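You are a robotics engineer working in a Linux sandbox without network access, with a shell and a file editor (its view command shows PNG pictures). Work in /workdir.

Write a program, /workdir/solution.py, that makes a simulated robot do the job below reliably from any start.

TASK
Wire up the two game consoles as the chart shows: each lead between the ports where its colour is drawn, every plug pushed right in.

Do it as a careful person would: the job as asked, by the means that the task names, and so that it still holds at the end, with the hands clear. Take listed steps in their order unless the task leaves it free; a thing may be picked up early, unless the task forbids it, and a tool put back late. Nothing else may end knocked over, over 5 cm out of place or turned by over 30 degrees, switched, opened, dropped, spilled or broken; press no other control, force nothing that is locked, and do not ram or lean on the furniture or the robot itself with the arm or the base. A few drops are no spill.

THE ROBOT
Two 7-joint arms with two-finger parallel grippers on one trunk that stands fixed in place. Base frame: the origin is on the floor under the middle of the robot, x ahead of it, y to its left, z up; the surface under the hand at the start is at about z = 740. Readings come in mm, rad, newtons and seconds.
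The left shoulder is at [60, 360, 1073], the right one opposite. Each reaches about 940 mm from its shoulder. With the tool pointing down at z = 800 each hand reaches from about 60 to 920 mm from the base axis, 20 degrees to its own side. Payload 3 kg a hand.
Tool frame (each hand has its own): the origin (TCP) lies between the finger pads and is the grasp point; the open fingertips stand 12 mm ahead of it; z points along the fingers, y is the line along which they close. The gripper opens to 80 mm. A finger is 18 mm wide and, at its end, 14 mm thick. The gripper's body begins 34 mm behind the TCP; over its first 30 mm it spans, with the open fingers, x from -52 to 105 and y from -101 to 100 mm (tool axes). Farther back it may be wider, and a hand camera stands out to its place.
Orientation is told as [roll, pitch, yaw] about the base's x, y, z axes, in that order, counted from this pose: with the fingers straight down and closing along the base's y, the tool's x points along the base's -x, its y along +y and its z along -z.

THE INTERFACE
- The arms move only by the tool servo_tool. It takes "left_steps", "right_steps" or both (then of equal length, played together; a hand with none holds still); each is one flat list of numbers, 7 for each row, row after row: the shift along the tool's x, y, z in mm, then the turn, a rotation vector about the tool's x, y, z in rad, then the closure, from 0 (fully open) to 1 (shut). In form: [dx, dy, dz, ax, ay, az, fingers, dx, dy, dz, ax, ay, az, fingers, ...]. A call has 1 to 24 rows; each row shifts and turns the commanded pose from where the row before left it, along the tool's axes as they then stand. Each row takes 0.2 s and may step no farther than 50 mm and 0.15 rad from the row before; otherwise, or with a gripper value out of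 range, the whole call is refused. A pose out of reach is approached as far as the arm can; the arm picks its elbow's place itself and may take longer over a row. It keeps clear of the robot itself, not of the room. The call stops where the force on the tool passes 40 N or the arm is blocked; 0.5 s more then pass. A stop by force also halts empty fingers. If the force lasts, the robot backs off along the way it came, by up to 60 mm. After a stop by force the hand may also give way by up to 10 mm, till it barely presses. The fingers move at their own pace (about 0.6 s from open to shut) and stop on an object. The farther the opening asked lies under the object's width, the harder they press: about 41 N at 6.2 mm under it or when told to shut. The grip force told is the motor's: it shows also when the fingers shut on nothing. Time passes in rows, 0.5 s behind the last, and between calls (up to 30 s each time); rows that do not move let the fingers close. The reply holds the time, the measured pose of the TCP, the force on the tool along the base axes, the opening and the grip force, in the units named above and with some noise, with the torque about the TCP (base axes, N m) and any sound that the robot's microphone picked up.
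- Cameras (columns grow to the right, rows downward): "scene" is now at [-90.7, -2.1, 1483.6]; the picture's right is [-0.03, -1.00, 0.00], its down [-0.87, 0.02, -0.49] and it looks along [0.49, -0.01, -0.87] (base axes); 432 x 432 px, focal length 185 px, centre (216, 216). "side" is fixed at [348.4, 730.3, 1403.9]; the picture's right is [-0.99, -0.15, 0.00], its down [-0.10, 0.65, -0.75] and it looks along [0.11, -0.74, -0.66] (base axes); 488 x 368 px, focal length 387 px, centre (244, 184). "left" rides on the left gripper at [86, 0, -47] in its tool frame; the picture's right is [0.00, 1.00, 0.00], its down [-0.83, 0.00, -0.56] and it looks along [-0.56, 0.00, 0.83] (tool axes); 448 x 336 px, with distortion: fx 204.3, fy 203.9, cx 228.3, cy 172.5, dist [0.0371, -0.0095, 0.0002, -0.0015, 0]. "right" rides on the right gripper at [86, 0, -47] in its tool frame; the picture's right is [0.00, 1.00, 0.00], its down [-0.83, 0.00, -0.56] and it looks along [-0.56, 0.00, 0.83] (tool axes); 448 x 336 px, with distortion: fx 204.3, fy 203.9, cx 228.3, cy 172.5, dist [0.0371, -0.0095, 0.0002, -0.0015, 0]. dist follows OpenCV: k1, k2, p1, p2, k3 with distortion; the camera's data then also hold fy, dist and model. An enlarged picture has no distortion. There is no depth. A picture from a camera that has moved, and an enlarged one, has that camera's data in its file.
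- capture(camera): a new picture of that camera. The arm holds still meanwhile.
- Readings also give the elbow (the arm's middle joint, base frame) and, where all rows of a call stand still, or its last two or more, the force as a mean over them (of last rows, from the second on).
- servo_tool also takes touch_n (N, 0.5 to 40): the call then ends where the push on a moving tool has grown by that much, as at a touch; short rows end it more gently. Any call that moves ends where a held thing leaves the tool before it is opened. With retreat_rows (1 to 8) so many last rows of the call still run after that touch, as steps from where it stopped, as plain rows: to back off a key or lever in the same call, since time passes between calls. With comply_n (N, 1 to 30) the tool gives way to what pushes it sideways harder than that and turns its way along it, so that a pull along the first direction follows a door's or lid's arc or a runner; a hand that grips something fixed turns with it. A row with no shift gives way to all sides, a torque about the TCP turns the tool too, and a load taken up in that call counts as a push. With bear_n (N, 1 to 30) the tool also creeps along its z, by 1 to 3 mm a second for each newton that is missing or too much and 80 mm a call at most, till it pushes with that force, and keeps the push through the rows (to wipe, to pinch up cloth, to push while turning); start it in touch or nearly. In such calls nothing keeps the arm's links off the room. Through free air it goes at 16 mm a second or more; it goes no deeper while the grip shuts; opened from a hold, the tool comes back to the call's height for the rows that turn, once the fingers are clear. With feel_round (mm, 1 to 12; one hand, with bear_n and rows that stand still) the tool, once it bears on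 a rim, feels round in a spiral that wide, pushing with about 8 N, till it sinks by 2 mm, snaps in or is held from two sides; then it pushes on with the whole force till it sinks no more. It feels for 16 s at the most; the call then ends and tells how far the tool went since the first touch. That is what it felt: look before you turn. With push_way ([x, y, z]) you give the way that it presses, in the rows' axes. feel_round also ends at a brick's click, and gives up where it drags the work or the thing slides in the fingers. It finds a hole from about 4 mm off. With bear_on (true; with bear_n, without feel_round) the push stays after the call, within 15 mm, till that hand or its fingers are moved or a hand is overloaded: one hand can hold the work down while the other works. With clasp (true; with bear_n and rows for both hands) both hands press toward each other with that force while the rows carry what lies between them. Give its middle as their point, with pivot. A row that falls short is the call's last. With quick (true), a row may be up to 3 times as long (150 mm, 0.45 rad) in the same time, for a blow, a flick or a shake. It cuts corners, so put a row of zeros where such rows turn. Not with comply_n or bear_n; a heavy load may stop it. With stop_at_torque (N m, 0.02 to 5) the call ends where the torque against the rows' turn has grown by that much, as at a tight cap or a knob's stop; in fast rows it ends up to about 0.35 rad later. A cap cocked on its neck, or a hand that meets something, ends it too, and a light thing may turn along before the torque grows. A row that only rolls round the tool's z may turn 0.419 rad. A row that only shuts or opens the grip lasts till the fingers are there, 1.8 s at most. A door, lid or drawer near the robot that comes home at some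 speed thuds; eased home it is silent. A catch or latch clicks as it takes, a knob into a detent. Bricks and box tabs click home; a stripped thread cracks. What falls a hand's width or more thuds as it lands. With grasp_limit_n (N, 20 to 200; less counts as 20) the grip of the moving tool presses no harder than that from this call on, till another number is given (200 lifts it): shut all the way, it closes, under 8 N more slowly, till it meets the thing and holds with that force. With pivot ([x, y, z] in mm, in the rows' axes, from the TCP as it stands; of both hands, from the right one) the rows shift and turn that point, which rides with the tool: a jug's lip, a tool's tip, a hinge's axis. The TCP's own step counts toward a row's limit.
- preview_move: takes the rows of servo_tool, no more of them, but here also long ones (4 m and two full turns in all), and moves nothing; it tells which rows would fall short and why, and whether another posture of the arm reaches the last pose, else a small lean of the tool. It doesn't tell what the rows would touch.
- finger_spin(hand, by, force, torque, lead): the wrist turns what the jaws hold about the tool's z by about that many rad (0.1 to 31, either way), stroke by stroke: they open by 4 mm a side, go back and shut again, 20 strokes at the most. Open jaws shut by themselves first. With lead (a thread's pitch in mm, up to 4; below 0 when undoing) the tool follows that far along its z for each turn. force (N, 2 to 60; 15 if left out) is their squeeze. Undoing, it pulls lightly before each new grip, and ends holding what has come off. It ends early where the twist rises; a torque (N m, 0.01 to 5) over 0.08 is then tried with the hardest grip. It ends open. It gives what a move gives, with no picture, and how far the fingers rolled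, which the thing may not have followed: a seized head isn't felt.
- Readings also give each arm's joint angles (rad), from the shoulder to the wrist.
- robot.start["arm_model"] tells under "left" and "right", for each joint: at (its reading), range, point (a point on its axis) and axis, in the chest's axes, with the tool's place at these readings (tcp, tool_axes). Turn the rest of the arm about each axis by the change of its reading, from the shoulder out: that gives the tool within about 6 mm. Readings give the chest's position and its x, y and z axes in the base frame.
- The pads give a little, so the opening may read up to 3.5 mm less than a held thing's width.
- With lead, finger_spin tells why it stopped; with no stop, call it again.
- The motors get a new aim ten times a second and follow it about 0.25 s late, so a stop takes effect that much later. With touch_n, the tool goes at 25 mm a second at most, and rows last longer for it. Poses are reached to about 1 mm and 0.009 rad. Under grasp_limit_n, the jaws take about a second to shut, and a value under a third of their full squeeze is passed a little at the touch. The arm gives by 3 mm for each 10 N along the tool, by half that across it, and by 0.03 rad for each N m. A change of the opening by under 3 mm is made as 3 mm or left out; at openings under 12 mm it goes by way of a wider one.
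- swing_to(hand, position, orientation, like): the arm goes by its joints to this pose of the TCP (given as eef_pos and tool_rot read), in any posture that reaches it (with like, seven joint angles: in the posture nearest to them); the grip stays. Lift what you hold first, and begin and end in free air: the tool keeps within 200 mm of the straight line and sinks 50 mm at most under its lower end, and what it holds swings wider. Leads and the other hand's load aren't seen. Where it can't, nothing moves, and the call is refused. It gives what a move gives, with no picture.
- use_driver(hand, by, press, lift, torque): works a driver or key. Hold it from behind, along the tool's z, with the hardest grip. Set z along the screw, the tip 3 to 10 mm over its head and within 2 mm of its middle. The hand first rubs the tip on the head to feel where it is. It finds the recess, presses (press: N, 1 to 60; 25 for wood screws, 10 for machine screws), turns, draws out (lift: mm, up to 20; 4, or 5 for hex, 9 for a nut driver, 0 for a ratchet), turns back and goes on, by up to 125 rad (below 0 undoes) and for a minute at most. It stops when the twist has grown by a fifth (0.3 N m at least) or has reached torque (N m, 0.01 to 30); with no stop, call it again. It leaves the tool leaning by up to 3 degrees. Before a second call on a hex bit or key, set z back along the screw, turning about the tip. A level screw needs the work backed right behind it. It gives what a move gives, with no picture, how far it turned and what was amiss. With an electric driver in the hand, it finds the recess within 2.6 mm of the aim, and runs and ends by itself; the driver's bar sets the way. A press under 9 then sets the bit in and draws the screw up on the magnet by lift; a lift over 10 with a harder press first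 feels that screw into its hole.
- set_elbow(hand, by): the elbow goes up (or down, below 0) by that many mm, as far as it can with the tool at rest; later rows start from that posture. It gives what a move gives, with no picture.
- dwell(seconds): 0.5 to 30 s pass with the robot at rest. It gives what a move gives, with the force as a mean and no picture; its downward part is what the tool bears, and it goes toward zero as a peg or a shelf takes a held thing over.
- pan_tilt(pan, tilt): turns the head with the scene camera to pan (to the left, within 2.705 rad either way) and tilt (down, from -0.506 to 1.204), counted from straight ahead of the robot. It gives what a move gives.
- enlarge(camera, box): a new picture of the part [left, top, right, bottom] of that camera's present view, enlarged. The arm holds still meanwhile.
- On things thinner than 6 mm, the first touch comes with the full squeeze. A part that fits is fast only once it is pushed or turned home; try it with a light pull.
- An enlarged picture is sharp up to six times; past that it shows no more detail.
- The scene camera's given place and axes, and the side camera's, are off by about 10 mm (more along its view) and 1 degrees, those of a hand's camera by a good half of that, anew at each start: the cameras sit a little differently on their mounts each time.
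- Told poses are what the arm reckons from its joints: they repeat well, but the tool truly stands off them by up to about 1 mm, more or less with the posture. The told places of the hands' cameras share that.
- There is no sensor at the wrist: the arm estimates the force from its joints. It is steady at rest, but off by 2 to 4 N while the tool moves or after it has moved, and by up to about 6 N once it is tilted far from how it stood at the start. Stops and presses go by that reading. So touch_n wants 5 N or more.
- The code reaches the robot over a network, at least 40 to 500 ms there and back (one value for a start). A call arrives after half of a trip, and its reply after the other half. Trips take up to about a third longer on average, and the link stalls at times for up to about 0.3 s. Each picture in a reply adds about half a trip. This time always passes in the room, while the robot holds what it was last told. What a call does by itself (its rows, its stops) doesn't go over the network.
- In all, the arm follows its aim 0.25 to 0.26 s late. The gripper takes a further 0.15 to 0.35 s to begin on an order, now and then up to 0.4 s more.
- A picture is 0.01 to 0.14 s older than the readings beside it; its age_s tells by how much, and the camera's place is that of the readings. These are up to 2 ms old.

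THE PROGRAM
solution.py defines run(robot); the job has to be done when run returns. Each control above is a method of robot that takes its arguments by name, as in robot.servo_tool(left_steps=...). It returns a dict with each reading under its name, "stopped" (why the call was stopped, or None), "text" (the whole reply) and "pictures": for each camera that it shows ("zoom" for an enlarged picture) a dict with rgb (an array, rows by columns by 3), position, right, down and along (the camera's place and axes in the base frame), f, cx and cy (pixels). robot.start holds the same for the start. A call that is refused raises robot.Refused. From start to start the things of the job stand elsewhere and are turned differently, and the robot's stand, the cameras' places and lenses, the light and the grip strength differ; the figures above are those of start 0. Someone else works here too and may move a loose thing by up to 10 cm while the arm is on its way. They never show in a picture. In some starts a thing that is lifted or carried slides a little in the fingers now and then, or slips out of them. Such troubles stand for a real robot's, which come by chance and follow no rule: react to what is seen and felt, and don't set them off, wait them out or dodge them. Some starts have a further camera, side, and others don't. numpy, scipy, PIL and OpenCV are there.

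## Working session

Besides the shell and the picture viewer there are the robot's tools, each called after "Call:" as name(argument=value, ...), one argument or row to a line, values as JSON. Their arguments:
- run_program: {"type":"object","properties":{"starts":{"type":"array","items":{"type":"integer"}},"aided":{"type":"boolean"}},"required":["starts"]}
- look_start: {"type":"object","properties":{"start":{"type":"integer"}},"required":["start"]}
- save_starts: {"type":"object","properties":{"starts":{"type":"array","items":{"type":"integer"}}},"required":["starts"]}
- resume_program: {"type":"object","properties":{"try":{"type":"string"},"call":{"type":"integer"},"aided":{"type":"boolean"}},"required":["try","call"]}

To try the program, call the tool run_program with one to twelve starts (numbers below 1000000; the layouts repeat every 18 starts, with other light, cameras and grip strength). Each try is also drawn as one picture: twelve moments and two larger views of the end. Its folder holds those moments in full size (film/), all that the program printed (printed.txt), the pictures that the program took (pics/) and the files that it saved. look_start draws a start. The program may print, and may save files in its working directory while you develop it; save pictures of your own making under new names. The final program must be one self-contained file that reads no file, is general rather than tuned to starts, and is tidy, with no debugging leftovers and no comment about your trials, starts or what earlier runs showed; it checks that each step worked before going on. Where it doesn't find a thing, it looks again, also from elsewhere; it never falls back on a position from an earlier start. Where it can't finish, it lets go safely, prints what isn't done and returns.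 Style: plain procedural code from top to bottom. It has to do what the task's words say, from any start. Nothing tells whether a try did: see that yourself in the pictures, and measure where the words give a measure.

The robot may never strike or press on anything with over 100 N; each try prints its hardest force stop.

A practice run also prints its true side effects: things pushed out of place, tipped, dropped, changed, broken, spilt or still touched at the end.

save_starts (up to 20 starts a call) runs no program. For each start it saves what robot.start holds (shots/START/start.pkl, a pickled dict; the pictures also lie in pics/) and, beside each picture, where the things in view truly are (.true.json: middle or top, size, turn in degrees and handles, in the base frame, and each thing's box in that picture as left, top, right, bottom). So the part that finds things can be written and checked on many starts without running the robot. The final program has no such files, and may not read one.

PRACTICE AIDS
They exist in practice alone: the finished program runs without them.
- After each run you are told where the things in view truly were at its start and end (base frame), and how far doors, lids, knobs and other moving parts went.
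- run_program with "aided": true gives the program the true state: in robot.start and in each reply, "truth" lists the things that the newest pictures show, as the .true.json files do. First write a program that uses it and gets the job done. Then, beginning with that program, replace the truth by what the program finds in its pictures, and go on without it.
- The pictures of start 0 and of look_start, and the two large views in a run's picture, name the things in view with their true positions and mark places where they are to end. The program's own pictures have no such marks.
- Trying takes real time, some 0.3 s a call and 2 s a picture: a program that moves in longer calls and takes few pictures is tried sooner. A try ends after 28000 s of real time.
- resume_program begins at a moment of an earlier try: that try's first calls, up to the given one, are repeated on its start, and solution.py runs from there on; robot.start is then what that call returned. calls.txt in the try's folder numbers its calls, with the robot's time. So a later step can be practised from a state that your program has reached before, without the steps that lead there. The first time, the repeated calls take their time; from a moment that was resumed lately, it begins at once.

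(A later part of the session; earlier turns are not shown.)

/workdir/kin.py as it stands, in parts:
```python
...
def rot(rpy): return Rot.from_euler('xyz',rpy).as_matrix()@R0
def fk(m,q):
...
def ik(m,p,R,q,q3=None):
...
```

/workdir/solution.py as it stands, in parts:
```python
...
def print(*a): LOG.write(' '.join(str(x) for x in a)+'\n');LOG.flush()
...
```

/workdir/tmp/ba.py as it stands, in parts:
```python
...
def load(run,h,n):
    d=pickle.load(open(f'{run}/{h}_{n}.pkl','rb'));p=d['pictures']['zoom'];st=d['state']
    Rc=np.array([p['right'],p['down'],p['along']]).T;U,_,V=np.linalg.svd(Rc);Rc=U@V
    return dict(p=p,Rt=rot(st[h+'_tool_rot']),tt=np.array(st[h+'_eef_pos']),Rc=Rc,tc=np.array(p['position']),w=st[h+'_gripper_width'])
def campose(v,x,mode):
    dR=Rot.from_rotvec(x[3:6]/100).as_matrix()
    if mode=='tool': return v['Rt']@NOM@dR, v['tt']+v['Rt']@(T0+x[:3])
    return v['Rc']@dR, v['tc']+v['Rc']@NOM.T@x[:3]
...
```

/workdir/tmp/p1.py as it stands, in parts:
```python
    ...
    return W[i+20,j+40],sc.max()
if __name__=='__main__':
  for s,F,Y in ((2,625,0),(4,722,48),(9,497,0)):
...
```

```bash
cd /workdir; df -h . | tail -1; du -sh runs; mkdir -p src
cat > src/a_head.py <<'E'
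"""Wire the two game consoles as the chart shows.

Lengths are in mm, angles in rad, and poses are 4 x 4 matrices in the base frame.
Plugs, ports and devices share one convention: x is the way a plug goes in, z is up.
A plug's origin is the middle of its shoulder, so a seated plug has its port's pose.
"""
import itertools

import cv2
import numpy as np
from numpy.linalg import inv, norm
from scipy.optimize import least_squares
from scipy.spatial.transform import Rotation

TABLE = 740.0
PORT_HEIGHT = 33.3

# From left to right: name, rough place beside the switch, (depth, width, height), ports.
DEVICES = [
    ("grey console", 387, (170, 150, 68), [("VIDEO", 37), ("LINK", -37)]),
    ("cream console", 217, (170, 150, 68), [("LINK", 35), ("VIDEO", -35)]),
    ("switch", 0, (130, 235, 70), [("IN 1", 87), ("IN 2", 29), ("AUDIO", -29), ("OUT", -87)]),
    ("monitor", -226, (200, 176, 202), [("VIDEO", 28)]),
    ("speaker", -388, (130, 105, 172), [("AUDIO", 0)]),
]

FINGERS_DOWN = np.diag([-1.0, 1.0, -1.0, 1.0])
# With its elbow out to the side, the right arm can tilt its hand even close to the trunk.
ELBOW_OUT = [-1.6, 1.1, 1.0, 2.6, -2.45, 0.7, 1.35]


class Trouble(Exception):
    """A step did not work out."""


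E
cat > src/b_geom.py <<'E'
# ---------------------------------------------------------------- geometry

def unit(vectors):
    return vectors / np.maximum(norm(vectors, axis=-1, keepdims=True), 1e-9)


def grid(*axes):
    return np.stack(np.meshgrid(*axes, indexing="ij"), -1).reshape(-1, len(axes)).astype(float)


def span(reach, step):
    return np.arange(-round(reach / step), round(reach / step) + 1) * step


def frame(x=0.0, y=0.0, z=0.0, roll=0.0, pitch=0.0, yaw=0.0):
    pose = np.eye(4)
    pose[:3, :3] = Rotation.from_euler("xyz", [roll, pitch, yaw]).as_matrix()
    pose[:3, 3] = x, y, z
    return pose


def hand_frame(x, y, z, tilt=0.0, yaw=0.0):
    """A tool pose with the fingers down, their tips swung forward by tilt."""
    return frame(x, y, z, pitch=-tilt, yaw=yaw) @ FINGERS_DOWN


def place(pose, points):
    return np.asarray(points, float) @ pose[:3, :3].T + pose[:3, 3]


def heading(pose):
    return np.arctan2(pose[1, 0], pose[0, 0])


def turn_between(start, goal):
    return Rotation.from_matrix(start[:3, :3].T @ goal[:3, :3]).as_rotvec()


def blend(start, goal, share):
    pose = start + share * (goal - start)
    pose[:3, :3] = start[:3, :3] @ Rotation.from_rotvec(share * turn_between(start, goal)).as_matrix()
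    return pose


E
cat > src/c_move.py <<'E'
# ---------------------------------------------------------------- moving

def tool(arm):
    reading, side = arm["reading"], arm["side"]
    return frame(*reading[side + "_eef_pos"], *reading[side + "_tool_rot"]) @ FINGERS_DOWN


def read(arm, name):
    return np.array(arm["reading"][arm["side"] + "_" + name], float)


def rows_between(arm, start, goal, step):
    turn = turn_between(start, goal)
    count = int(max(1, np.ceil(norm(goal[:3, 3] - start[:3, 3]) / step), np.ceil(norm(turn) / 0.12)))
    shift = (goal[:3, 3] - start[:3, 3]) / count
    return [[*(shift @ blend(start, goal, k / count)[:3, :3]), *(turn / count), 1 - arm["opening"] / 80]
            for k in range(count)]


def still_rows(arm, count):
    return [[0, 0, 0, 0, 0, 0, 1 - arm["opening"] / 80]] * count


def servo(arm, rows, **options):
    """Play rows; tell whether they all ran."""
    for first in range(0, len(rows), 24):
        steps = [float(value) for value in np.ravel(rows[first:first + 24])]
        arm["reading"] = arm["robot"].servo_tool(**{arm["side"] + "_steps": steps}, **options)
        if arm["reading"]["stopped"]:
            return False
    return True


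def move(arm, *goals, step=40):
    """Go through the goals in straight lines, and check that the last is reached."""
    poses = [tool(arm), *goals]
    rows = [row for start, goal in zip(poses, goals) for row in rows_between(arm, start, goal, step)]
    servo(arm, rows + still_rows(arm, 1))
    if norm(tool(arm)[:3, 3] - goals[-1][:3, 3]) > 6 or norm(turn_between(tool(arm), goals[-1])) > 0.05:
        raise Trouble(f"the {arm['side']} hand did not get where it was sent")


def set_opening(arm, opening):
    arm["opening"] = opening
    servo(arm, still_rows(arm, 3))


def park(arm):
    move(arm, hand_frame(430, 400 if arm["side"] == "left" else -400, 1060))


def swing_elbow_out(arm):
    for x in (430, 480, 530):
        move(arm, hand_frame(x, -400, 1100))
        try:
            arm["reading"] = arm["robot"].swing_to(
                hand="right", position=[x, -400, 1100], orientation=[0, -0.3, 0], like=ELBOW_OUT)
            return
        except arm["robot"].Refused:
            continue


E
cat > src/d_pics.py <<'E'
# ---------------------------------------------------------------- pictures

def project(view, points):
    local = place(inv(view["pose"]), points)
    return local[..., :2] / np.maximum(local[..., 2:], 1.0) * view["f"] + view["centre"]


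def sample(image, pixels):
    flat = np.asarray(pixels, np.float32).reshape(-1, 2)
    padded = np.vstack([flat, np.zeros((-len(flat) % 1024, 2), np.float32)]).reshape(-1, 1024, 2)
    values = cv2.remap(image, padded, None, cv2.INTER_LINEAR, borderMode=cv2.BORDER_REPLICATE)
    return values.reshape(-1, *image.shape[2:])[:len(flat)].reshape(pixels.shape[:-1] + image.shape[2:])


def in_view(view, pixels):
    return ((pixels > 2) & (pixels < np.array(view["rgb"].shape[1::-1]) - 3)).all(-1)


def make_view(picture, pose=None):
    """A picture with its colour cast taken out, and its camera."""
    if pose is None:
        pose = np.eye(4)
        pose[:3] = np.transpose([picture[key] for key in ("right", "down", "along", "position")])
    rgb = picture["rgb"].astype(np.float32) + 1
    tint = rgb / rgb.mean(2, keepdims=True)
    plain = (np.ptp(tint, axis=2) < 0.3) & (rgb.mean(2) > 40)
    if plain.any():
        rgb /= np.median(tint[plain], axis=0)
    return {"pose": pose, "f": picture["f"], "centre": np.array([picture["cx"], picture["cy"]]) - 0.5,
            "rgb": rgb, "light": np.log(rgb.mean(2) + 10)}


def enlarge(robot, camera, view, points):
    """An undistorted picture that just holds the points, or the whole view without any."""
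    size = np.array(view["rgb"].shape[1::-1], float)
    middle, half = size / 2, size / 2
    if points is not None:
        pixels = project(view, points)
        half = size / 2 * np.clip((np.ptp(pixels, axis=0) / size).max() * 1.08, 1 / 6, 1)
        middle = np.clip((pixels.min(0) + pixels.max(0)) / 2, half, size - half)
    box = [float(value) for value in (*(middle - half), *(middle + half))]
    return robot.enlarge(camera=camera, box=box)["pictures"]["zoom"]


def look(arm, points=None):
    pose = tool(arm) @ arm["mount"]
    return make_view(enlarge(arm["robot"], arm["side"], dict(arm["lens"], pose=pose), points), pose)


def outward_normals(view, points, along, outward):
    """Pixels of points on an edge, and the edge's normals in the picture."""
    pixels = project(view, points)
    normals = unit(project(view, points + 0.1 * along) - pixels)[:, ::-1] * [1, -1]
    sides = ((project(view, points + 0.1 * outward) - pixels) * normals).sum(1, keepdims=True)
    return pixels, normals * np.sign(sides)


def find_edges(image, pixels, normals, reach):
    """Where the image rises most steeply along each normal, and by how much."""
    steps = span(max(reach, 1.5) + 1.5, 0.5)
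    line = pixels[:, None] + steps[:, None] * normals[:, None]
    beside = (normals[:, ::-1] * [1, -1])[:, None]
    profile = np.mean([sample(image, line + k * beside) for k in (-1, 0, 1)], axis=0)
    rise = profile[:, 4:] - profile[:, :-4]
    best = rise[:, 1:-1].argmax(1) + 1
    before, peak, after = (rise[np.arange(len(best)), best + k] for k in (-1, 0, 1))
    fine = np.clip(0.5 * (before - after) / np.minimum(before - 2 * peak + after, -1e-6), -1, 1)
    return pixels + (steps[2:-2][best] + 0.5 * fine)[:, None] * normals, peak


def edge_errors(view, points, edges, normals):
    return ((project(view, points) - edges) * normals).sum(1)


E
cat > src/e_calib.py <<'E'
# ---------------------------------------------------------------- hand cameras

def pad_borders(opening):
    """Points, directions and outward sides of the borders between dark pads and light fingers."""
    borders = []
    for side in (1, -1):
        borders += [[(9, side * (opening / 2 + 9.4), z), (0, 0, 1), (0, side, 0)] for z in np.linspace(-3, 9, 14)]
        borders += [[(x, side * (opening / 2 + 8.0), -4.8), (1, 0, 0), (0, side, 0)] for x in np.linspace(-7, 7.5, 14)]
    return np.array(borders, float).transpose(1, 0, 2)


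def finger_view(arm, mount, points):
    view = make_view(enlarge(arm["robot"], arm["side"], dict(arm["lens"], pose=mount), points), mount)
    return view, pad_borders(float(read(arm, "gripper_width")))


def calibrate(arm):
    """Find how the camera really sits on the hand from what it sees of the fingers."""
    told = arm["mount"]
    set_opening(arm, 80)
    view, (points, _, outward) = finger_view(arm, told, None)
    shifts = grid(span(16, 1), span(16, 1), span(34, 2))
    shifted = points[::2] - (shifts @ told[:3, :3].T)[:, None]
    light, dark = (sample(view["light"], project(view, shifted + k * outward[::2])) for k in (1.5, -1.5))
    contrast = np.minimum(light - dark, 1).reshape(len(shifts), 4, -1).mean(2)
    change = np.r_[shifts[(contrast.min(1) + contrast.mean(1)).argmax()], 0, 0, 0]

    around = grid([-12, 12], [-12, 12], [-8, 14])
    shots = [finger_view(arm, told @ frame(*change), around + [0, y, 0]) for y in (47, -47)]
    set_opening(arm, 20)
    shots.append(finger_view(arm, told @ frame(*change), around * [1, 2.3, 1]))
    set_opening(arm, 80)

    for reach in (3, 1.5, 0.6, 0.3):
        seen = []
        for view, (points, along, outward) in shots:
            view["pose"] = told @ frame(*change)
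            pixels, normals = outward_normals(view, points, along, outward)
            edges, rise = find_edges(view["rgb"].mean(2), pixels, normals, reach * view["f"] / 100)
            good = in_view(view, pixels) & (rise > 8)
            seen.append((view, points[good], edges[good], normals[good]))

        def errors(change):
            mount = told @ frame(*change)
            return np.concatenate([edge_errors(dict(view, pose=mount), *rest) for view, *rest in seen]
                                  + [10 * change[3:]])

        fit = least_squares(errors, change, loss="soft_l1", f_scale=0.5, x_scale=[1, 1, 1, 0.01, 0.01, 0.01])
        change = fit.x
    note("calib", arm["side"], change * [1, 1, 1, 100, 100, 100], len(fit.fun), np.median(abs(fit.fun)))
    if len(fit.fun) < 80 or np.median(abs(fit.fun)) > 1.0:
        raise Trouble(f"the {arm['side']} camera does not show the fingers clearly")
    arm["mount"] = told @ frame(*change)


def new_arm(robot, side):
    arm = {"robot": robot, "side": side, "reading": robot.start, "opening": 80.0,
           "lens": make_view(robot.start["pictures"][side])}
    arm["mount"] = inv(tool(arm)) @ arm["lens"]["pose"]
    return arm


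E
cat > src/f_dev.py <<'E'
# ---------------------------------------------------------------- devices

def find_switch(view):
    """The foot of the switch: a long dark front right behind bare table, light at its ends."""
    xs, ys = np.arange(380, 900, 2.0), np.arange(-360, 300, 2.0)
    pixels = project(view, grid(xs, ys, [TABLE]))
    light = sample(view["light"], pixels).reshape(len(xs), len(ys))
    pattern = np.zeros((21, 141), np.float32)
    pattern[:10, 12:-12] = 1 / (10 * 117)
    pattern[11:, 12:-12] = -2 / (10 * 117)
    pattern[11:, :10] = pattern[11:, -10:] = 1 / (10 * 20)
    score = cv2.matchTemplate(light, pattern, cv2.TM_CCORR)
    row, column = np.unravel_index(score.argmax(), score.shape)
    note("switch", xs[row + 10], ys[column + 70], score.max())
    if score.max() < 0.8:
        raise Trouble("the video switch was not found")
    return xs[row + 10], ys[column + 70]


E
cat > src/dev.py <<'E'


# ================= development harness
import pickle as _pickle, traceback as _tb
np.set_printoptions(precision=2, suppress=True, linewidth=220)
_REC = []
_LOG = []
def note(*a):
    s = ' '.join((f'{x:.2f}' if isinstance(x, (float, np.floating)) else str(x)) for x in a)
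    s = f'[{len(_REC)}] ' + s
    if _LOG: _LOG[0].write(s + '\n'); _LOG[0].flush()
    else: print(s)
class _Rec:
    def __init__(s, robot):
        s.robot, s.start, s.Refused = robot, robot.start, robot.Refused
    def __getattr__(s, name):
        def call(**kw):
            try: r = getattr(s.robot, name)(**kw)
            except s.Refused as e:
                _REC.append((name, kw, str(e))); note('REFUSED', name, e); raise
            _REC.append((name, kw, r))
            if r.get('stopped'): note('STOPPED', name, r['stopped'])
            for l in r['text'].split('\n'):
                if l.startswith('heard'): note(l)
            return r
        return call
_run = run
def run(robot):
    _LOG.append(open('log.txt', 'w'))
    try: _run(_Rec(robot))
    except Exception: note(_tb.format_exc()); print(_tb.format_exc()[-600:])
    _pickle.dump((robot.start, _REC), open('rec.pkl', 'wb'))
E
cat > src/z_run.py <<'E'
def run(robot):
    arms = {side: new_arm(robot, side) for side in ("left", "right")}
    note(arms['left']['mount'][:3].ravel())
    park(arms["left"])
    swing_elbow_out(arms["right"])
    note(read(arms['right'], 'joint angles'))
    for arm in arms.values():
        calibrate(arm)
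    move(arms["left"], hand_frame(430, 100, 1050))
    x, y = find_switch(look(arms["left"]))
    park(arms["left"])
    robot.pan_tilt(pan=0.0, tilt=0.6)
    scene = make_view(robot.capture(camera="scene")["pictures"]["scene"])
    enlarge(robot, "scene", scene, grid([x + 300], [y - 200, y + 460], [830, 1200]))
    for k, (name, offset, size, ports) in enumerate(DEVICES):
        arm = arms["left" if k < 2 else "right"]
        if k == 2:
            move(arms['left'], hand_frame(x - 130, y + 230, 950, -0.25))
            look(arms['left'])
            park(arms["left"])
        move(arm, hand_frame(x - 115, y + offset, 900, 0.15))
        note(name, read(arm, 'joint angles'))
        look(arm, grid([x - 35, x + 35], [y + offset - size[1] / 2 - 20, y + offset + size[1] / 2 + 20], [TABLE, TABLE + 50]))
    move(arms['right'], hand_frame(x - 130, y - 200, 950, -0.25))
    look(arms['right'])
    note(read(arms['right'], 'joint angles'))
    move(arms['right'], hand_frame(x - 200, y - 250, 800, 0.5))
    note(read(arms['right'], 'joint angles'))
E
cat > build.sh <<'E'
#!/bin/bash
cd /workdir
if [ "$1" = final ]; then cat src/[a-z]_*.py | grep -v '^ *note(' > solution.py; else cat src/[a-z]_*.py src/dev.py > solution.py; fi
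python3 -m py_compile solution.py
E
chmod +x build.sh; ./build.sh; cat > tmp/t1.py <<'E'
import sys; sys.path[:0]=['.','tmp']
from solution import *
import ba,pickle
FG=pickle.load(open('tmp/fing.pkl','rb'))
for s in (2,4,9):
  for h in ('left','right'):
    v=ba.load(f'runs/005_start{s}',h,'high');R,t=ba.campose(v,FG[s,h],'tool');P=np.eye(4);P[:3,:3]=R;P[:3,3]=t
    find_switch(make_view(v['p'],P))
E
python3 tmp/t1.py
```

```text
/dev/vda        252G  1.6G   80G   2% /
143M	runs
[0] switch 628.00 -22.00 1.37
[0] switch 628.00 -38.00 1.38
[0] switch 724.00 12.00 1.41
[0] switch 724.00 14.00 1.42
[0] switch 528.00 -20.00 1.06
[0] switch 528.00 -66.00 1.07
```

```bash
cd /workdir; sed -i 's/hand_frame(430, 100, 1050)/hand_frame(430, -20, 1050)/' src/z_run.py; ./build.sh
```

```text
(no output)
```

Call:
run_program(
  starts=[0,9,16],
  aided=true,
)

```text
start 0: the program ran to its end; ended at 53 s after 39 calls; force stops 0; side effects: none; picture: runs/010_start0/film.png
truly, at the start (base frame, mm): yellow lead middle [243.0, 192.0, 733.0]; yellow plug middle [399.0, 376.0, 746.0], turned -95.0 degrees; yellow plug middle [367.0, -13.0, 746.0], turned -95.0 degrees; green lead middle [278.0, 246.0, 743.0]; green plug middle [366.0, 290.0, 745.0], turned -94.0 degrees; green plug middle [359.0, 190.0, 745.0], turned -94.0 degrees; blue lead middle [363.0, 139.0, 743.0]; blue plug middle [462.0, 142.0, 746.0], turned -122.0 degrees; blue plug middle [413.0, 63.0, 746.0], turned -122.0 degrees; red lead middle [283.0, -124.0, 743.0]; red plug middle [466.0, 12.0, 746.0], turned -106.0 degrees; red plug middle [369.0, -335.0, 746.0], turned -106.0 degrees; white lead middle [372.0, -186.0, 743.0]; white plug middle [468.0, -153.0, 746.0], turned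 -104.0 degrees; white plug middle [442.0, -261.0, 746.0], turned -104.0 degrees; cream console middle [610.0, 175.0, 790.0], turned -90.0 degrees
truly, at the end (base frame, mm): yellow lead middle [243.0, 192.0, 733.0]; yellow plug middle [399.0, 376.0, 746.0], turned -95.0 degrees; yellow plug middle [367.0, -13.0, 746.0], turned -95.0 degrees; green lead middle [278.0, 246.0, 743.0]; green plug middle [366.0, 290.0, 745.0], turned -94.0 degrees; green plug middle [359.0, 190.0, 745.0], turned -94.0 degrees; blue lead middle [363.0, 139.0, 743.0]; blue plug middle [462.0, 142.0, 746.0], turned -122.0 degrees; blue plug middle [413.0, 63.0, 746.0], turned -122.0 degrees; red lead middle [283.0, -124.0, 743.0]; red plug middle [466.0, 12.0, 746.0], turned -106.0 degrees; red plug middle [369.0, -335.0, 746.0], turned -106.0 degrees; white lead middle [372.0, -186.0, 743.0]; white plug middle [468.0, -153.0, 746.0], turned -104.0 degrees; white plug middle [442.0, -261.0, 746.0], turned -104.0 degrees; small monitor middle [615.0, -268.0, 841.0], turned -90.0 degrees
Traceback (most recent call last):
  File "solution.py", line 354, in run
    try: _run(_Rec(robot))
         ~~~~^^^^^^^^^^^^^
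  File "solution.py", line 323, in run
    move(arms['right'], hand_frame(x - 200, y - 250, 800, 0.5))
    ~~~~^^^^^^^^^^^^^^^^^^^^^^^^^^^^^^^^^^^^^^^^^^^^^^^^^^^^^^^
  File "solution.py", line 119, in move
    raise Trouble(f"the {arm['side']} hand did not get where it was sent")
<run_path>.Trouble: the right hand did not get where it was sent

start 9: the program ran to its end; ended at 55 s after 39 calls; force stops 0; side effects: none; picture: runs/010_start9/film.png
truly, at the start (base frame, mm): yellow lead middle [289.0, 213.0, 742.0]; yellow plug middle [451.0, 391.0, 746.0], turned -94.0 degrees; yellow plug middle [407.0, 4.0, 746.0], turned -97.0 degrees; green lead middle [286.0, 262.0, 745.0]; green plug middle [369.0, 317.0, 745.0], turned -85.0 degrees; green plug middle [371.0, 217.0, 745.0], turned -86.0 degrees; blue lead middle [331.0, 118.0, 743.0]; blue plug middle [410.0, 172.0, 746.0], turned -85.0 degrees; blue plug middle [419.0, 79.0, 746.0], turned -85.0 degrees; red lead middle [281.0, -247.0, 742.0]; red plug middle [396.0, -50.0, 746.0], turned -82.0 degrees; red plug middle [443.0, -407.0, 746.0], turned -82.0 degrees; white lead middle [374.0, -150.0, 743.0]; white plug middle [475.0, -142.0, 746.0], turned -119.0 degrees; white plug middle [421.0, -240.0, 746.0], turned -119.0 degrees; small monitor middle [597.0, -268.0, 841.0], turned -91.0 degrees
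truly, at the end (base frame, mm): yellow lead middle [289.0, 213.0, 742.0]; yellow plug middle [451.0, 391.0, 746.0], turned -94.0 degrees; yellow plug middle [407.0, 4.0, 746.0], turned -97.0 degrees; green lead middle [286.0, 262.0, 745.0]; green plug middle [369.0, 317.0, 745.0], turned -85.0 degrees; green plug middle [371.0, 217.0, 745.0], turned -86.0 degrees; blue lead middle [331.0, 118.0, 743.0]; blue plug middle [410.0, 172.0, 746.0], turned -85.0 degrees; blue plug middle [419.0, 79.0, 746.0], turned -85.0 degrees; red lead middle [281.0, -247.0, 742.0]; red plug middle [396.0, -50.0, 746.0], turned -82.0 degrees; red plug middle [443.0, -407.0, 746.0], turned -82.0 degrees; white lead middle [374.0, -150.0, 743.0]; white plug middle [475.0, -142.0, 746.0], turned -119.0 degrees; white plug middle [421.0, -240.0, 746.0], turned -119.0 degrees; small monitor middle [597.0, -268.0, 841.0], turned -91.0 degrees
Traceback (most recent call last):
  File "solution.py", line 354, in run
    try: _run(_Rec(robot))
         ~~~~^^^^^^^^^^^^^
  File "solution.py", line 323, in run
    move(arms['right'], hand_frame(x - 200, y - 250, 800, 0.5))
    ~~~~^^^^^^^^^^^^^^^^^^^^^^^^^^^^^^^^^^^^^^^^^^^^^^^^^^^^^^^
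  File "solution.py", line 119, in move
    raise Trouble(f"the {arm['side']} hand did not get where it was sent")
<run_path>.Trouble: the right hand did not get where it was sent

start 16: the program ran to its end; ended at 57 s after 39 calls; force stops 0; side effects: none; picture: runs/010_start16/film.png
truly, at the start (base frame, mm): yellow lead middle [503.0, 189.0, 742.0]; yellow plug middle [634.0, 394.0, 746.0], turned -86.0 degrees; yellow plug middle [651.0, 4.0, 746.0], turned -85.0 degrees; green lead middle [511.0, 223.0, 743.0]; green plug middle [551.0, 314.0, 745.0], turned -54.0 degrees; green plug middle [608.0, 232.0, 745.0], turned -53.0 degrees; blue lead middle [491.0, 63.0, 746.0]; blue plug middle [575.0, 110.0, 746.0], turned -89.0 degrees; blue plug middle [574.0, 17.0, 746.0], turned -91.0 degrees; red lead middle [479.0, -208.0, 742.0]; red plug middle [649.0, -56.0, 746.0], turned -100.0 degrees; red plug middle [586.0, -410.0, 746.0], turned -100.0 degrees; white lead middle [536.0, -209.0, 743.0]; white plug middle [600.0, -130.0, 746.0], turned -72.0 degrees; white plug middle [634.0, -235.0, 746.0], turned -72.0 degrees; small monitor middle [825.0, -268.0, 841.0], turned -90.0 degrees
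truly, at the end (base frame, mm): yellow lead middle [503.0, 189.0, 742.0]; yellow plug middle [634.0, 394.0, 746.0], turned -86.0 degrees; yellow plug middle [651.0, 4.0, 746.0], turned -85.0 degrees; green lead middle [511.0, 223.0, 743.0]; green plug middle [551.0, 314.0, 745.0], turned -54.0 degrees; green plug middle [608.0, 232.0, 745.0], turned -53.0 degrees; blue lead middle [491.0, 63.0, 746.0]; blue plug middle [575.0, 110.0, 746.0], turned -89.0 degrees; blue plug middle [574.0, 17.0, 746.0], turned -91.0 degrees; red lead middle [479.0, -208.0, 742.0]; red plug middle [649.0, -56.0, 746.0], turned -100.0 degrees; red plug middle [586.0, -410.0, 746.0], turned -100.0 degrees; white lead middle [536.0, -209.0, 743.0]; white plug middle [600.0, -130.0, 746.0], turned -72.0 degrees; white plug middle [634.0, -235.0, 746.0], turned -72.0 degrees; speaker middle [787.0, -431.0, 826.0], turned -94.0 degrees
```

```bash
cd /workdir; for s in 0 9 16; do grep -v '^ ' runs/010_start$s/log.txt | cut -c1-200; done; cat > tmp/rec.py <<'E'
import pickle,sys,cv2,numpy as np
def load(run): return pickle.load(open(f'runs/{run}/rec.pkl','rb'))
def montage(ims,cols,sc=1.0,out='tmp/m.png'):
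    o=[]
    for name,im,flip in ims:
        im=np.clip(im,0,255).astype('u1')
        if im.ndim==2: im=np.dstack([im]*3)
        im=im[...,::-1]
        if flip: im=im[::-1,::-1]
        im=cv2.resize(im.copy(),None,fx=sc,fy=sc,interpolation=cv2.INTER_CUBIC if sc>=1 else cv2.INTER_AREA)
        cv2.putText(im,name,(3,13),0,0.45,(255,0,255),1);o.append(im)
    H=max(i.shape[0] for i in o);W=max(i.shape[1] for i in o)
    o=[cv2.copyMakeBorder(i,0,H-i.shape[0]+2,0,W-i.shape[1]+2,0) for i in o]
    while len(o)%cols: o.append(o[0]*0)
    cv2.imwrite(out,np.vstack([np.hstack(o[i:i+cols]) for i in range(0,len(o),cols)]))
if __name__=='__main__':
    # rec.py run cols scale first last
    st,R=load(sys.argv[1]);a,b=int(sys.argv[4]),int(sys.argv[5])
    montage([(str(i+1),list(r['pictures'].values())[0]['rgb'],kw.get('camera')!='scene') for i,(n,kw,r) in enumerate(R) if a<=i+1<=b and n in('enlarge','capture')],int(sys.argv[2]),float(sys.argv[3]))
E
python3 tmp/rec.py 010_start9 4 1 18 99; python3 - <<'E'
import sys; sys.path.insert(0,'tmp')
import rec
st,R=rec.load('010_start9');print(R[-1][2]['text'])
E
```

```text
[0] [  0.    -0.83  -0.56  86.5    1.     0.     0.    -1.    -0.    -0.56   0.83 -47.5 ]
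[3] [-2.42  1.01  2.4   2.71 -0.76  1.08  0.47]
[10] calib left [ 0.12 -4.16 -2.15  0.08 -0.91  0.65] 115 0.14
[17] calib right [-0.02 -3.76  5.73 -0.1   0.81  0.51] 115 0.17
[19] switch 528.00 -8.00 1.24
[24] grey console [-0.01 -0.28 -0.06  2.96 -0.03  0.31 -0.04]
[26] cream console [ 0.13 -0.2   0.3   2.86 -0.02  0.33  0.45]
[31] switch [-1.59 -0.15  2.41  2.48 -0.03  0.45  0.85]
[33] monitor [-2.    0.32  2.21  2.85 -0.73  0.44  0.88]
[35] speaker [-2.33  0.5   2.    2.89 -0.94  0.51  0.54]
[38] [-1.76  0.39  2.13  2.61 -0.26  1.    0.61]
[39] Traceback (most recent call last):
<run_path>.Trouble: the right hand did not get where it was sent

[0] [  0.    -0.83  -0.56  84.3    1.    -0.     0.     0.5   -0.    -0.56   0.83 -47.2 ]
[3] [-2.42  1.02  2.4   2.71 -0.77  1.08  0.48]
[10] calib left [ 3.89 -1.66  3.69 -0.21 -0.42 -0.49] 115 0.15
[17] calib right [-0.14 -5.93  4.46 -0.35  0.69 -0.34] 115 0.20
[19] switch 528.00 -6.00 1.16
[24] grey console [ 0.06 -0.28 -0.15  2.96 -0.1   0.31  0.01]
[26] cream console [ 0.23 -0.19  0.19  2.87 -0.07  0.33  0.47]
[31] switch [-1.59 -0.15  2.41  2.48 -0.02  0.45  0.84]
[33] monitor [-2.01  0.3   2.23  2.85 -0.72  0.43  0.88]
[35] speaker [-2.34  0.49  2.02  2.89 -0.93  0.5   0.53]
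[38] [-1.77  0.38  2.14  2.61 -0.25  1.    0.61]
[39] Traceback (most recent call last):
<run_path>.Trouble: the right hand did not get where it was sent

[0] [ -0.    -0.83  -0.56  86.8    1.    -0.    -0.    -0.13   0.    -0.56   0.83 -47.8 ]
[3] [-2.42  1.01  2.4   2.71 -0.76  1.08  0.48]
[10] calib left [-0.34  0.79  0.43  0.64 -0.63 -0.54] 115 0.16
[17] calib right [-5.18 -2.36 -2.87 -0.66 -0.22  0.87] 115 0.29
[19] switch 728.00 -38.00 1.39
[24] grey console [ 0.04  0.23 -0.02  2.32 -0.01  0.45  0.03]
[26] cream console [ 0.28  0.29  0.04  2.21 -0.12  0.49  0.42]
[31] switch [-1.94 -0.56  2.45  1.96  0.43  0.65  0.27]
[33] monitor [-2.16 -0.35  2.36  2.27  0.44  0.51 -0.13]
[35] speaker [-2.39 -0.36  2.3   2.27  0.55  0.54 -0.51]
[38] [-2.13 -0.42  2.28  1.97  0.37  1.18 -0.05]
[39] [-1.62 -0.88  2.08  2.46  2.15  0.46 -1.3 ]
clock: 54.6
left_eef_pos: [429.4, 399.3, 1060.4]
left_tool_rot: [0.003, -0.002, 0.007]
left_force: [1.1, -0.2, 0.3]
left_moment: [-0.33, -0.08, -0.07]
left_gripper_width: 79.9
left_grip_force: 0.1
left_joint angles: [0.052, -0.545, -0.148, 2.628, -0.093, 1.052, -0.023]
left_elbow: [-33.0, 377.0, 1386.1]
right_eef_pos: [345.3, -243.9, 837.0]
right_tool_rot: [0.002, -0.311, -0.002]
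right_force: [-0.2, 0.9, 0.4]
right_moment: [-0.21, -0.08, 0.04]
right_gripper_width: 79.9
right_grip_force: 0.0
right_joint angles: [-2.293, 0.033, 2.435, 2.88, -1.911, 0.065, 2.04]
right_elbow: [135.0, -355.9, 1391.0]
right hand out of reach, approached as far as the arm can: row 6 (row 6: the arm can't take that pose from this posture; short by 19.0 mm and 0.087 rad)
right joints allow a turn about the tool's z of: [0.0, -5.585]
chest position: [0.1, -0.1, 1072.9]
chest axes: [[1.0, 0.0, 0.0], [0.0, 1.0, 0.0], [0.0, 0.0, 1.0]]
head pan, tilt: [0.002, 0.6]
```

View /workdir/tmp/m.png

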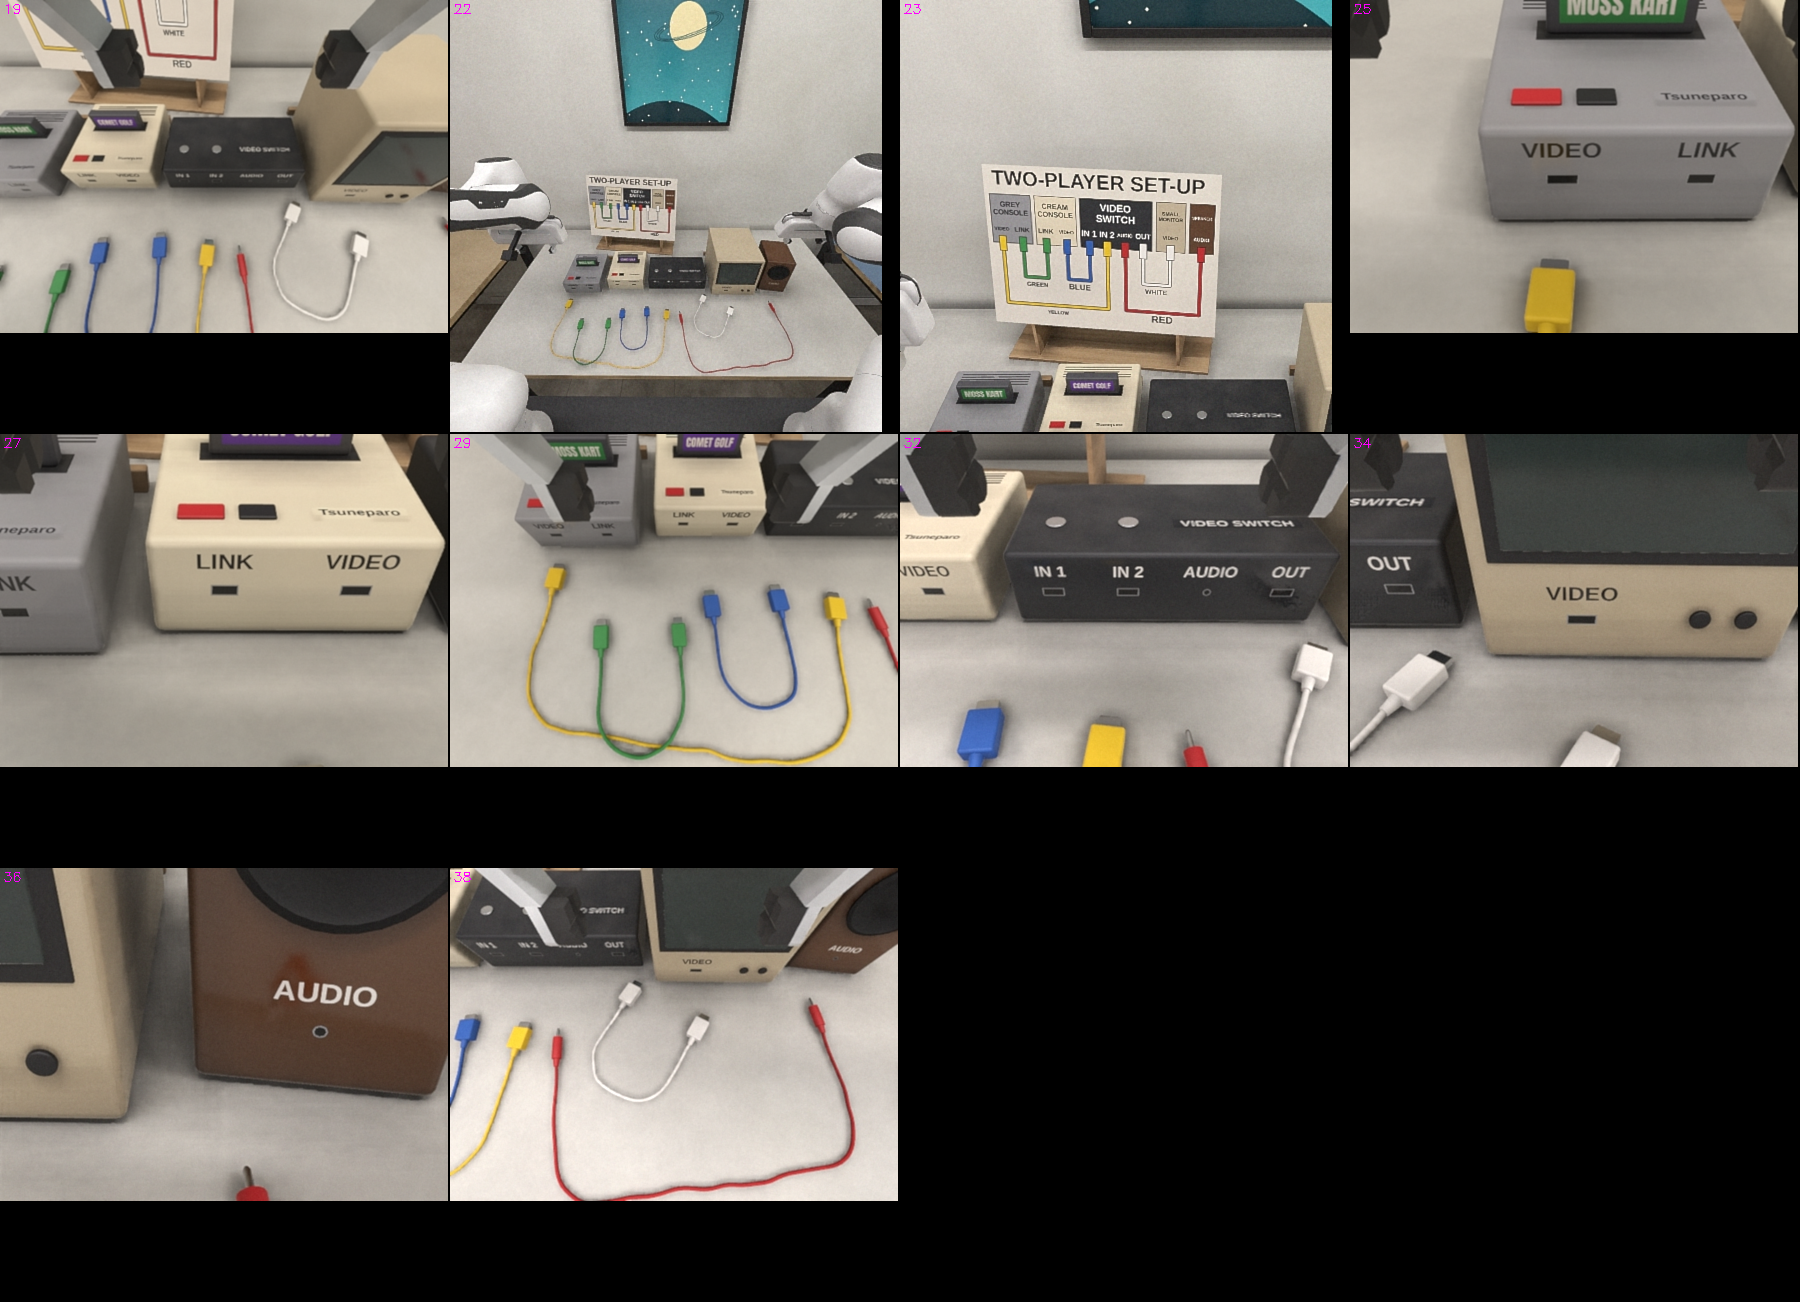

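```bash
cd /workdir; cat > tmp/k3.py <<'E'
import sys; sys.path.insert(0,'.')
from kin import *
np.set_printoptions(precision=2,suppress=True,linewidth=200)
m=pickle.load(open('shots/0/start.pkl','rb'))['arm_model']['right']
L=np.array([-1.6,1.1,1.0,2.6,-2.45,0.7,1.35])
def near(p,R):
    q=ik(m,p,R,L)
    for it in range(40):
        pp,RR,pts,ax=fk(m,q);J=np.vstack([np.cross(ax,pp-pts).T/300,ax.T]);n=np.linalg.svd(J)[2][-1]
        q=ik(m,p,R,q+.5*n*(n@(L-q)))
    return q
for p,t in (((480,-400,1050),.5),((480,-400,1050),.8),((520,-400,1050),1.0),((560,-400,1050),1.1),((520,-400,1020),.9),((560,-400,1100),1.2)):
    print(p,t,near(np.array(p,float),rot([0,-t,0])),ik(m,np.array(p,float),rot([0,-t,0]),[0.2,0.3,0,2.5,0,0.2,0.2]))
E
python3 tmp/k3.py; cp src/z_run.py tmp/z_survey.py; cat > src/z_run.py <<'E'
def run(robot):
    arms = {side: new_arm(robot, side) for side in ("left", "right")}
    park(arms["left"]); arm=arms['right']; park(arm)
    home=[0.2,-0.2,0,2.2,0,1.1,0.2]
    def J(tag): note(tag,tool(arm)[:3,3],read(arm,'joint angles'),read(arm,'elbow'),arm['reading']['clock'])
    for p,t in (((540,-400,1060),1.0),((500,-400,1060),.8)):
      for y in (-240,-400):
        try:
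            move(arm,hand_frame(430,y,1060));J('park')
            move(arm,hand_frame(400,y,900));J('low')
            goals=[hand_frame(400,y,800,.5),hand_frame(400,y,790,.5),hand_frame(470,y,790,.5)]
            poses=[tool(arm),*goals]
            rows=[[*((b[:3,3]-a[:3,3])@a[:3,:3]),*turn_between(a,b),0] for a,b in zip(poses,goals)]
            r=robot.preview_move(right_steps=[float(v) for v in np.ravel(rows)]);note({k:v for k,v in r.items() if k!='text'},r['text'])
            move(arm,hand_frame(430,-400,1060))
            arm['reading']=robot.swing_to(hand='right',position=list(p),orientation=[0,-t,0],like=ELBOW_OUT);J('swung')
            move(arm,hand_frame(400,y,1000,.8),hand_frame(400,y,820,.5));J('down')
            poses=[tool(arm),*goals]
            rows=[[*((b[:3,3]-a[:3,3])@a[:3,:3]),*turn_between(a,b),0] for a,b in zip(poses,goals)]
            r=robot.preview_move(right_steps=[float(v) for v in np.ravel(rows)]);note({k:v for k,v in r.items() if k!='text'},r['text'])
            for g in goals[1:]+[hand_frame(350,y,790,.5),hand_frame(400,y,800,.5,.5),hand_frame(400,y,800,.5,-.5)]:
                try: move(arm,g);J('at')
                except Trouble: J('short')
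            move(arm,hand_frame(400,y,1000,.8),hand_frame(*p,t));J('up')
        except (Trouble,robot.Refused) as e: note(e);J('fail')
        try:
            arm['reading']=robot.swing_to(hand='right',position=[430,-400,1060],orientation=[0,0,0],like=home);J('back')
        except robot.Refused: pass
E
./build.sh
```

```text
(480, -400, 1050) 0.5 [-2.02  1.4   2.    2.72 -1.46  1.22  0.8 ] [ 0.06 -0.56 -0.2   2.85 -0.12  0.34 -0.03]
(480, -400, 1050) 0.8 [-2.19  1.36  1.91  2.85 -1.8   0.89  0.93] [ 0.01 -0.51 -0.3   2.98 -0.58 -0.15  0.29]
(520, -400, 1050) 1.0 [-2.1   1.25  1.8   2.76 -2.17  0.7   1.2 ] [ 0.42 -0.29 -0.53  2.95  0.   -0.55 -0.18]
(560, -400, 1050) 1.1 [-1.97  1.24  1.72  2.66 -2.38  0.68  1.34] [ 0.53 -0.08 -0.68  2.83 -0.17 -0.73  0.01]
(520, -400, 1020) 0.9 [-2.07  1.19  1.75  2.75 -2.11  0.7   1.17] [ 0.41 -0.24 -0.53  2.94 -0.02 -0.48 -0.14]
(560, -400, 1100) 1.2 [-1.99  1.29  1.82  2.66 -2.38  0.69  1.32] [ 0.59 -0.22 -0.7   2.84 -0.06 -0.72 -0.12]
```

Call:
run_program(
  starts=[13],
)

```text
start 13: the program ran to its end; ended at 79 s after 30 calls; force stops 0; side effects: none; picture: runs/011_start13/film.png
truly, at the start (base frame, mm): yellow lead middle [280.0, 178.0, 742.0]; yellow plug middle [399.0, 386.0, 746.0], turned -84.0 degrees; yellow plug middle [439.0, -2.0, 746.0], turned -84.0 degrees; green lead middle [312.0, 232.0, 743.0]; green plug middle [392.0, 288.0, 745.0], turned -85.0 degrees; green plug middle [400.0, 189.0, 745.0], turned -85.0 degrees; blue lead middle [354.0, 100.0, 743.0]; blue plug middle [437.0, 149.0, 746.0], turned -89.0 degrees; blue plug middle [439.0, 56.0, 746.0], turned -89.0 degrees; red lead middle [297.0, -268.0, 742.0]; red plug middle [409.0, -70.0, 746.0], turned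 -82.0 degrees; red plug middle [462.0, -426.0, 746.0], turned -82.0 degrees; white lead middle [358.0, -194.0, 743.0]; white plug middle [443.0, -139.0, 746.0], turned -90.0 degrees; white plug middle [442.0, -250.0, 746.0], turned -90.0 degrees; small monitor middle [625.0, -268.0, 841.0], turned -90.0 degrees
truly, at the end (base frame, mm): yellow lead middle [280.0, 178.0, 742.0]; yellow plug middle [399.0, 386.0, 746.0], turned -84.0 degrees; yellow plug middle [439.0, -2.0, 746.0], turned -84.0 degrees; green lead middle [312.0, 232.0, 743.0]; green plug middle [392.0, 288.0, 745.0], turned -85.0 degrees; green plug middle [400.0, 189.0, 745.0], turned -85.0 degrees; blue lead middle [354.0, 100.0, 743.0]; blue plug middle [437.0, 149.0, 746.0], turned -89.0 degrees; blue plug middle [439.0, 56.0, 746.0], turned -89.0 degrees; red lead middle [297.0, -268.0, 742.0]; red plug middle [409.0, -70.0, 746.0], turned -82.0 degrees; red plug middle [462.0, -426.0, 746.0], turned -82.0 degrees; white lead middle [358.0, -194.0, 743.0]; white plug middle [443.0, -139.0, 746.0], turned -90.0 degrees; white plug middle [442.0, -250.0, 746.0], turned -90.0 degrees; speaker middle [590.0, -430.0, 826.0], turned -90.0 degrees
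```

```bash
cd /workdir; cut -c1-420 runs/011_start13/log.txt
```

```text
[3] park [ 430.6 -240.6 1060. ] [ 0.2  -0.47  0.11  2.58  0.06  1.04  0.26] [ -12.  -365.  1391.9] 6.00
[4] low [ 400.2 -240.   900.1] [ 0.2  -0.23  0.15  2.85  0.07  0.52  0.29] [  66.  -346.1 1399.1] 8.00
[5] {'stopped': None, 'every row is in reach': '', 'pictures': {}} every row is in reach
[7] swung [ 540.1 -400.  1059.9] [-2.12  0.9   1.87  2.65 -2.17  0.44  1.43] [   5.  -599.3 1288.8] 15.30
[8] the right hand did not get where it was sent
[8] fail [ 400.6 -239.   908.7] [-2.14  0.38  2.31  2.91 -2.05  0.39  2.08] [  76.9 -447.  1386.9] 18.40
[9] back [ 430.2 -399.6 1059.6] [-0.09 -0.53 -0.01  2.62 -0.01  1.05 -0.1 ] [ -28.8 -353.  1387. ] 23.20
[10] park [ 429.7 -400.2 1060.5] [-0.09 -0.53 -0.02  2.62 -0.01  1.05 -0.1 ] [ -30.  -353.2 1387. ] 24.40
[11] low [ 400.  -399.9  899.5] [-0.09 -0.28 -0.03  2.9  -0.01  0.52 -0.11] [  52.2 -362.  1399. ] 26.30
[12] {'stopped': None, 'every row is in reach': '', 'pictures': {}} every row is in reach
[14] swung [ 540.2 -400.1 1059.9] [-2.13  0.89  1.87  2.65 -2.18  0.43  1.45] [   4.8 -597.1 1291.1] 33.40
[15] the right hand did not get where it was sent
[15] fail [ 422.5 -400.4 1009.7] [-2.81  0.67  2.29  2.91 -2.14  0.07  1.52] [ -66.  -469.1 1354.1] 35.50
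[16] back [ 430.5 -399.7 1059.7] [-0.09 -0.53 -0.01  2.62 -0.01  1.05 -0.11] [ -29.1 -353.1 1387. ] 42.30
[17] park [ 429.7 -240.  1060.4] [ 0.07 -0.49  0.23  2.58  0.13  1.04  0.21] [ -18.8 -346.1 1389.8] 44.00
[18] low [ 399.6 -241.   899.3] [ 0.08 -0.23  0.29  2.85  0.14  0.52  0.24] [  63.2 -336.  1399.2] 46.00
[19] {'stopped': None, 'every row is in reach': '', 'pictures': {}} every row is in reach
[21] swung [ 499.6 -400.3 1060.4] [-2.46  0.72  2.14  2.76 -1.58  0.28  1.03] [ -32.  -522.9 1340.9] 54.00
[22] the right hand did not get where it was sent
[22] fail [ 400.7 -239.9  907.4] [-2.13  0.38  2.3   2.91 -2.05  0.39  2.08] [  78.  -447.8 1387. ] 56.30
[23] back [ 429.6 -400.  1060.2] [-0.1  -0.54 -0.01  2.63 -0.01  1.05 -0.1 ] [ -30.  -352.2 1387.1] 61.40
[24] park [ 430.9 -400.3 1060.2] [-0.09 -0.53 -0.02  2.62 -0.    1.05 -0.11] [ -29. -353. 1387.] 62.60
[25] low [ 399.  -399.8  899.7] [-0.1  -0.28 -0.02  2.91 -0.01  0.51 -0.1 ] [  51.3 -360.9 1399. ] 64.50
[26] {'stopped': None, 'every row is in reach': '', 'pictures': {}} every row is in reach
[28] swung [ 499.6 -400.5 1060.1] [-2.46  0.72  2.14  2.76 -1.58  0.28  1.03] [ -32.  -523.9 1340.2] 72.10
[29] the right hand did not get where it was sent
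[29] fail [ 458.8 -399.4 1035. ] [-2.6   0.77  2.17  2.88 -1.71  0.25  1.1 ] [ -64.  -515.1 1333. ] 73.40
[30] back [ 429.8 -399.5 1060.1] [-0.09 -0.53 -0.01  2.62 -0.01  1.05 -0.1 ] [ -29.1 -352.9 1387. ] 79.30
```

```bash
cd /workdir; cat > src/z_run.py <<'E'
def run(robot):
    arms = {side: new_arm(robot, side) for side in ("left", "right")}
    park(arms["left"]); arm=arms['right']; park(arm)
    home=[0.2,-0.2,0,2.2,0,1.1,0.2]
    def J(tag): note(tag,tool(arm)[:3,3],read(arm,'tool_rot')[1:],read(arm,'joint angles'),read(arm,'elbow'),arm['reading']['clock'])
    def go(*gs):
      for g in gs:
        r=robot.preview_move(right_steps=[float(v) for v in np.ravel(rows_between(arm,tool(arm),g,40))])
        try: move(arm,g);J('at '+r['text'][:12])
        except Trouble: J('SHORT '+r['text'][:12])
    for mode in ('plain','elbow'):
      for y in (-190,-290,-380,-480):
        note('---',mode,y)
        go(hand_frame(400,y,900))
        if mode=='elbow':
            arm['reading']=robot.set_elbow(hand='right',by=-200);J('elbow')
        go(hand_frame(400,y,800,.5),hand_frame(470,y,790,.5),hand_frame(360,y,790,.5),hand_frame(400,y,900))
        park(arm);J('park')
        try:
            arm['reading']=robot.swing_to(hand='right',position=[430,-400,1060],orientation=[0,0,0],like=home)
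        except robot.Refused: pass
E
./build.sh
```

```text
(no output)
```

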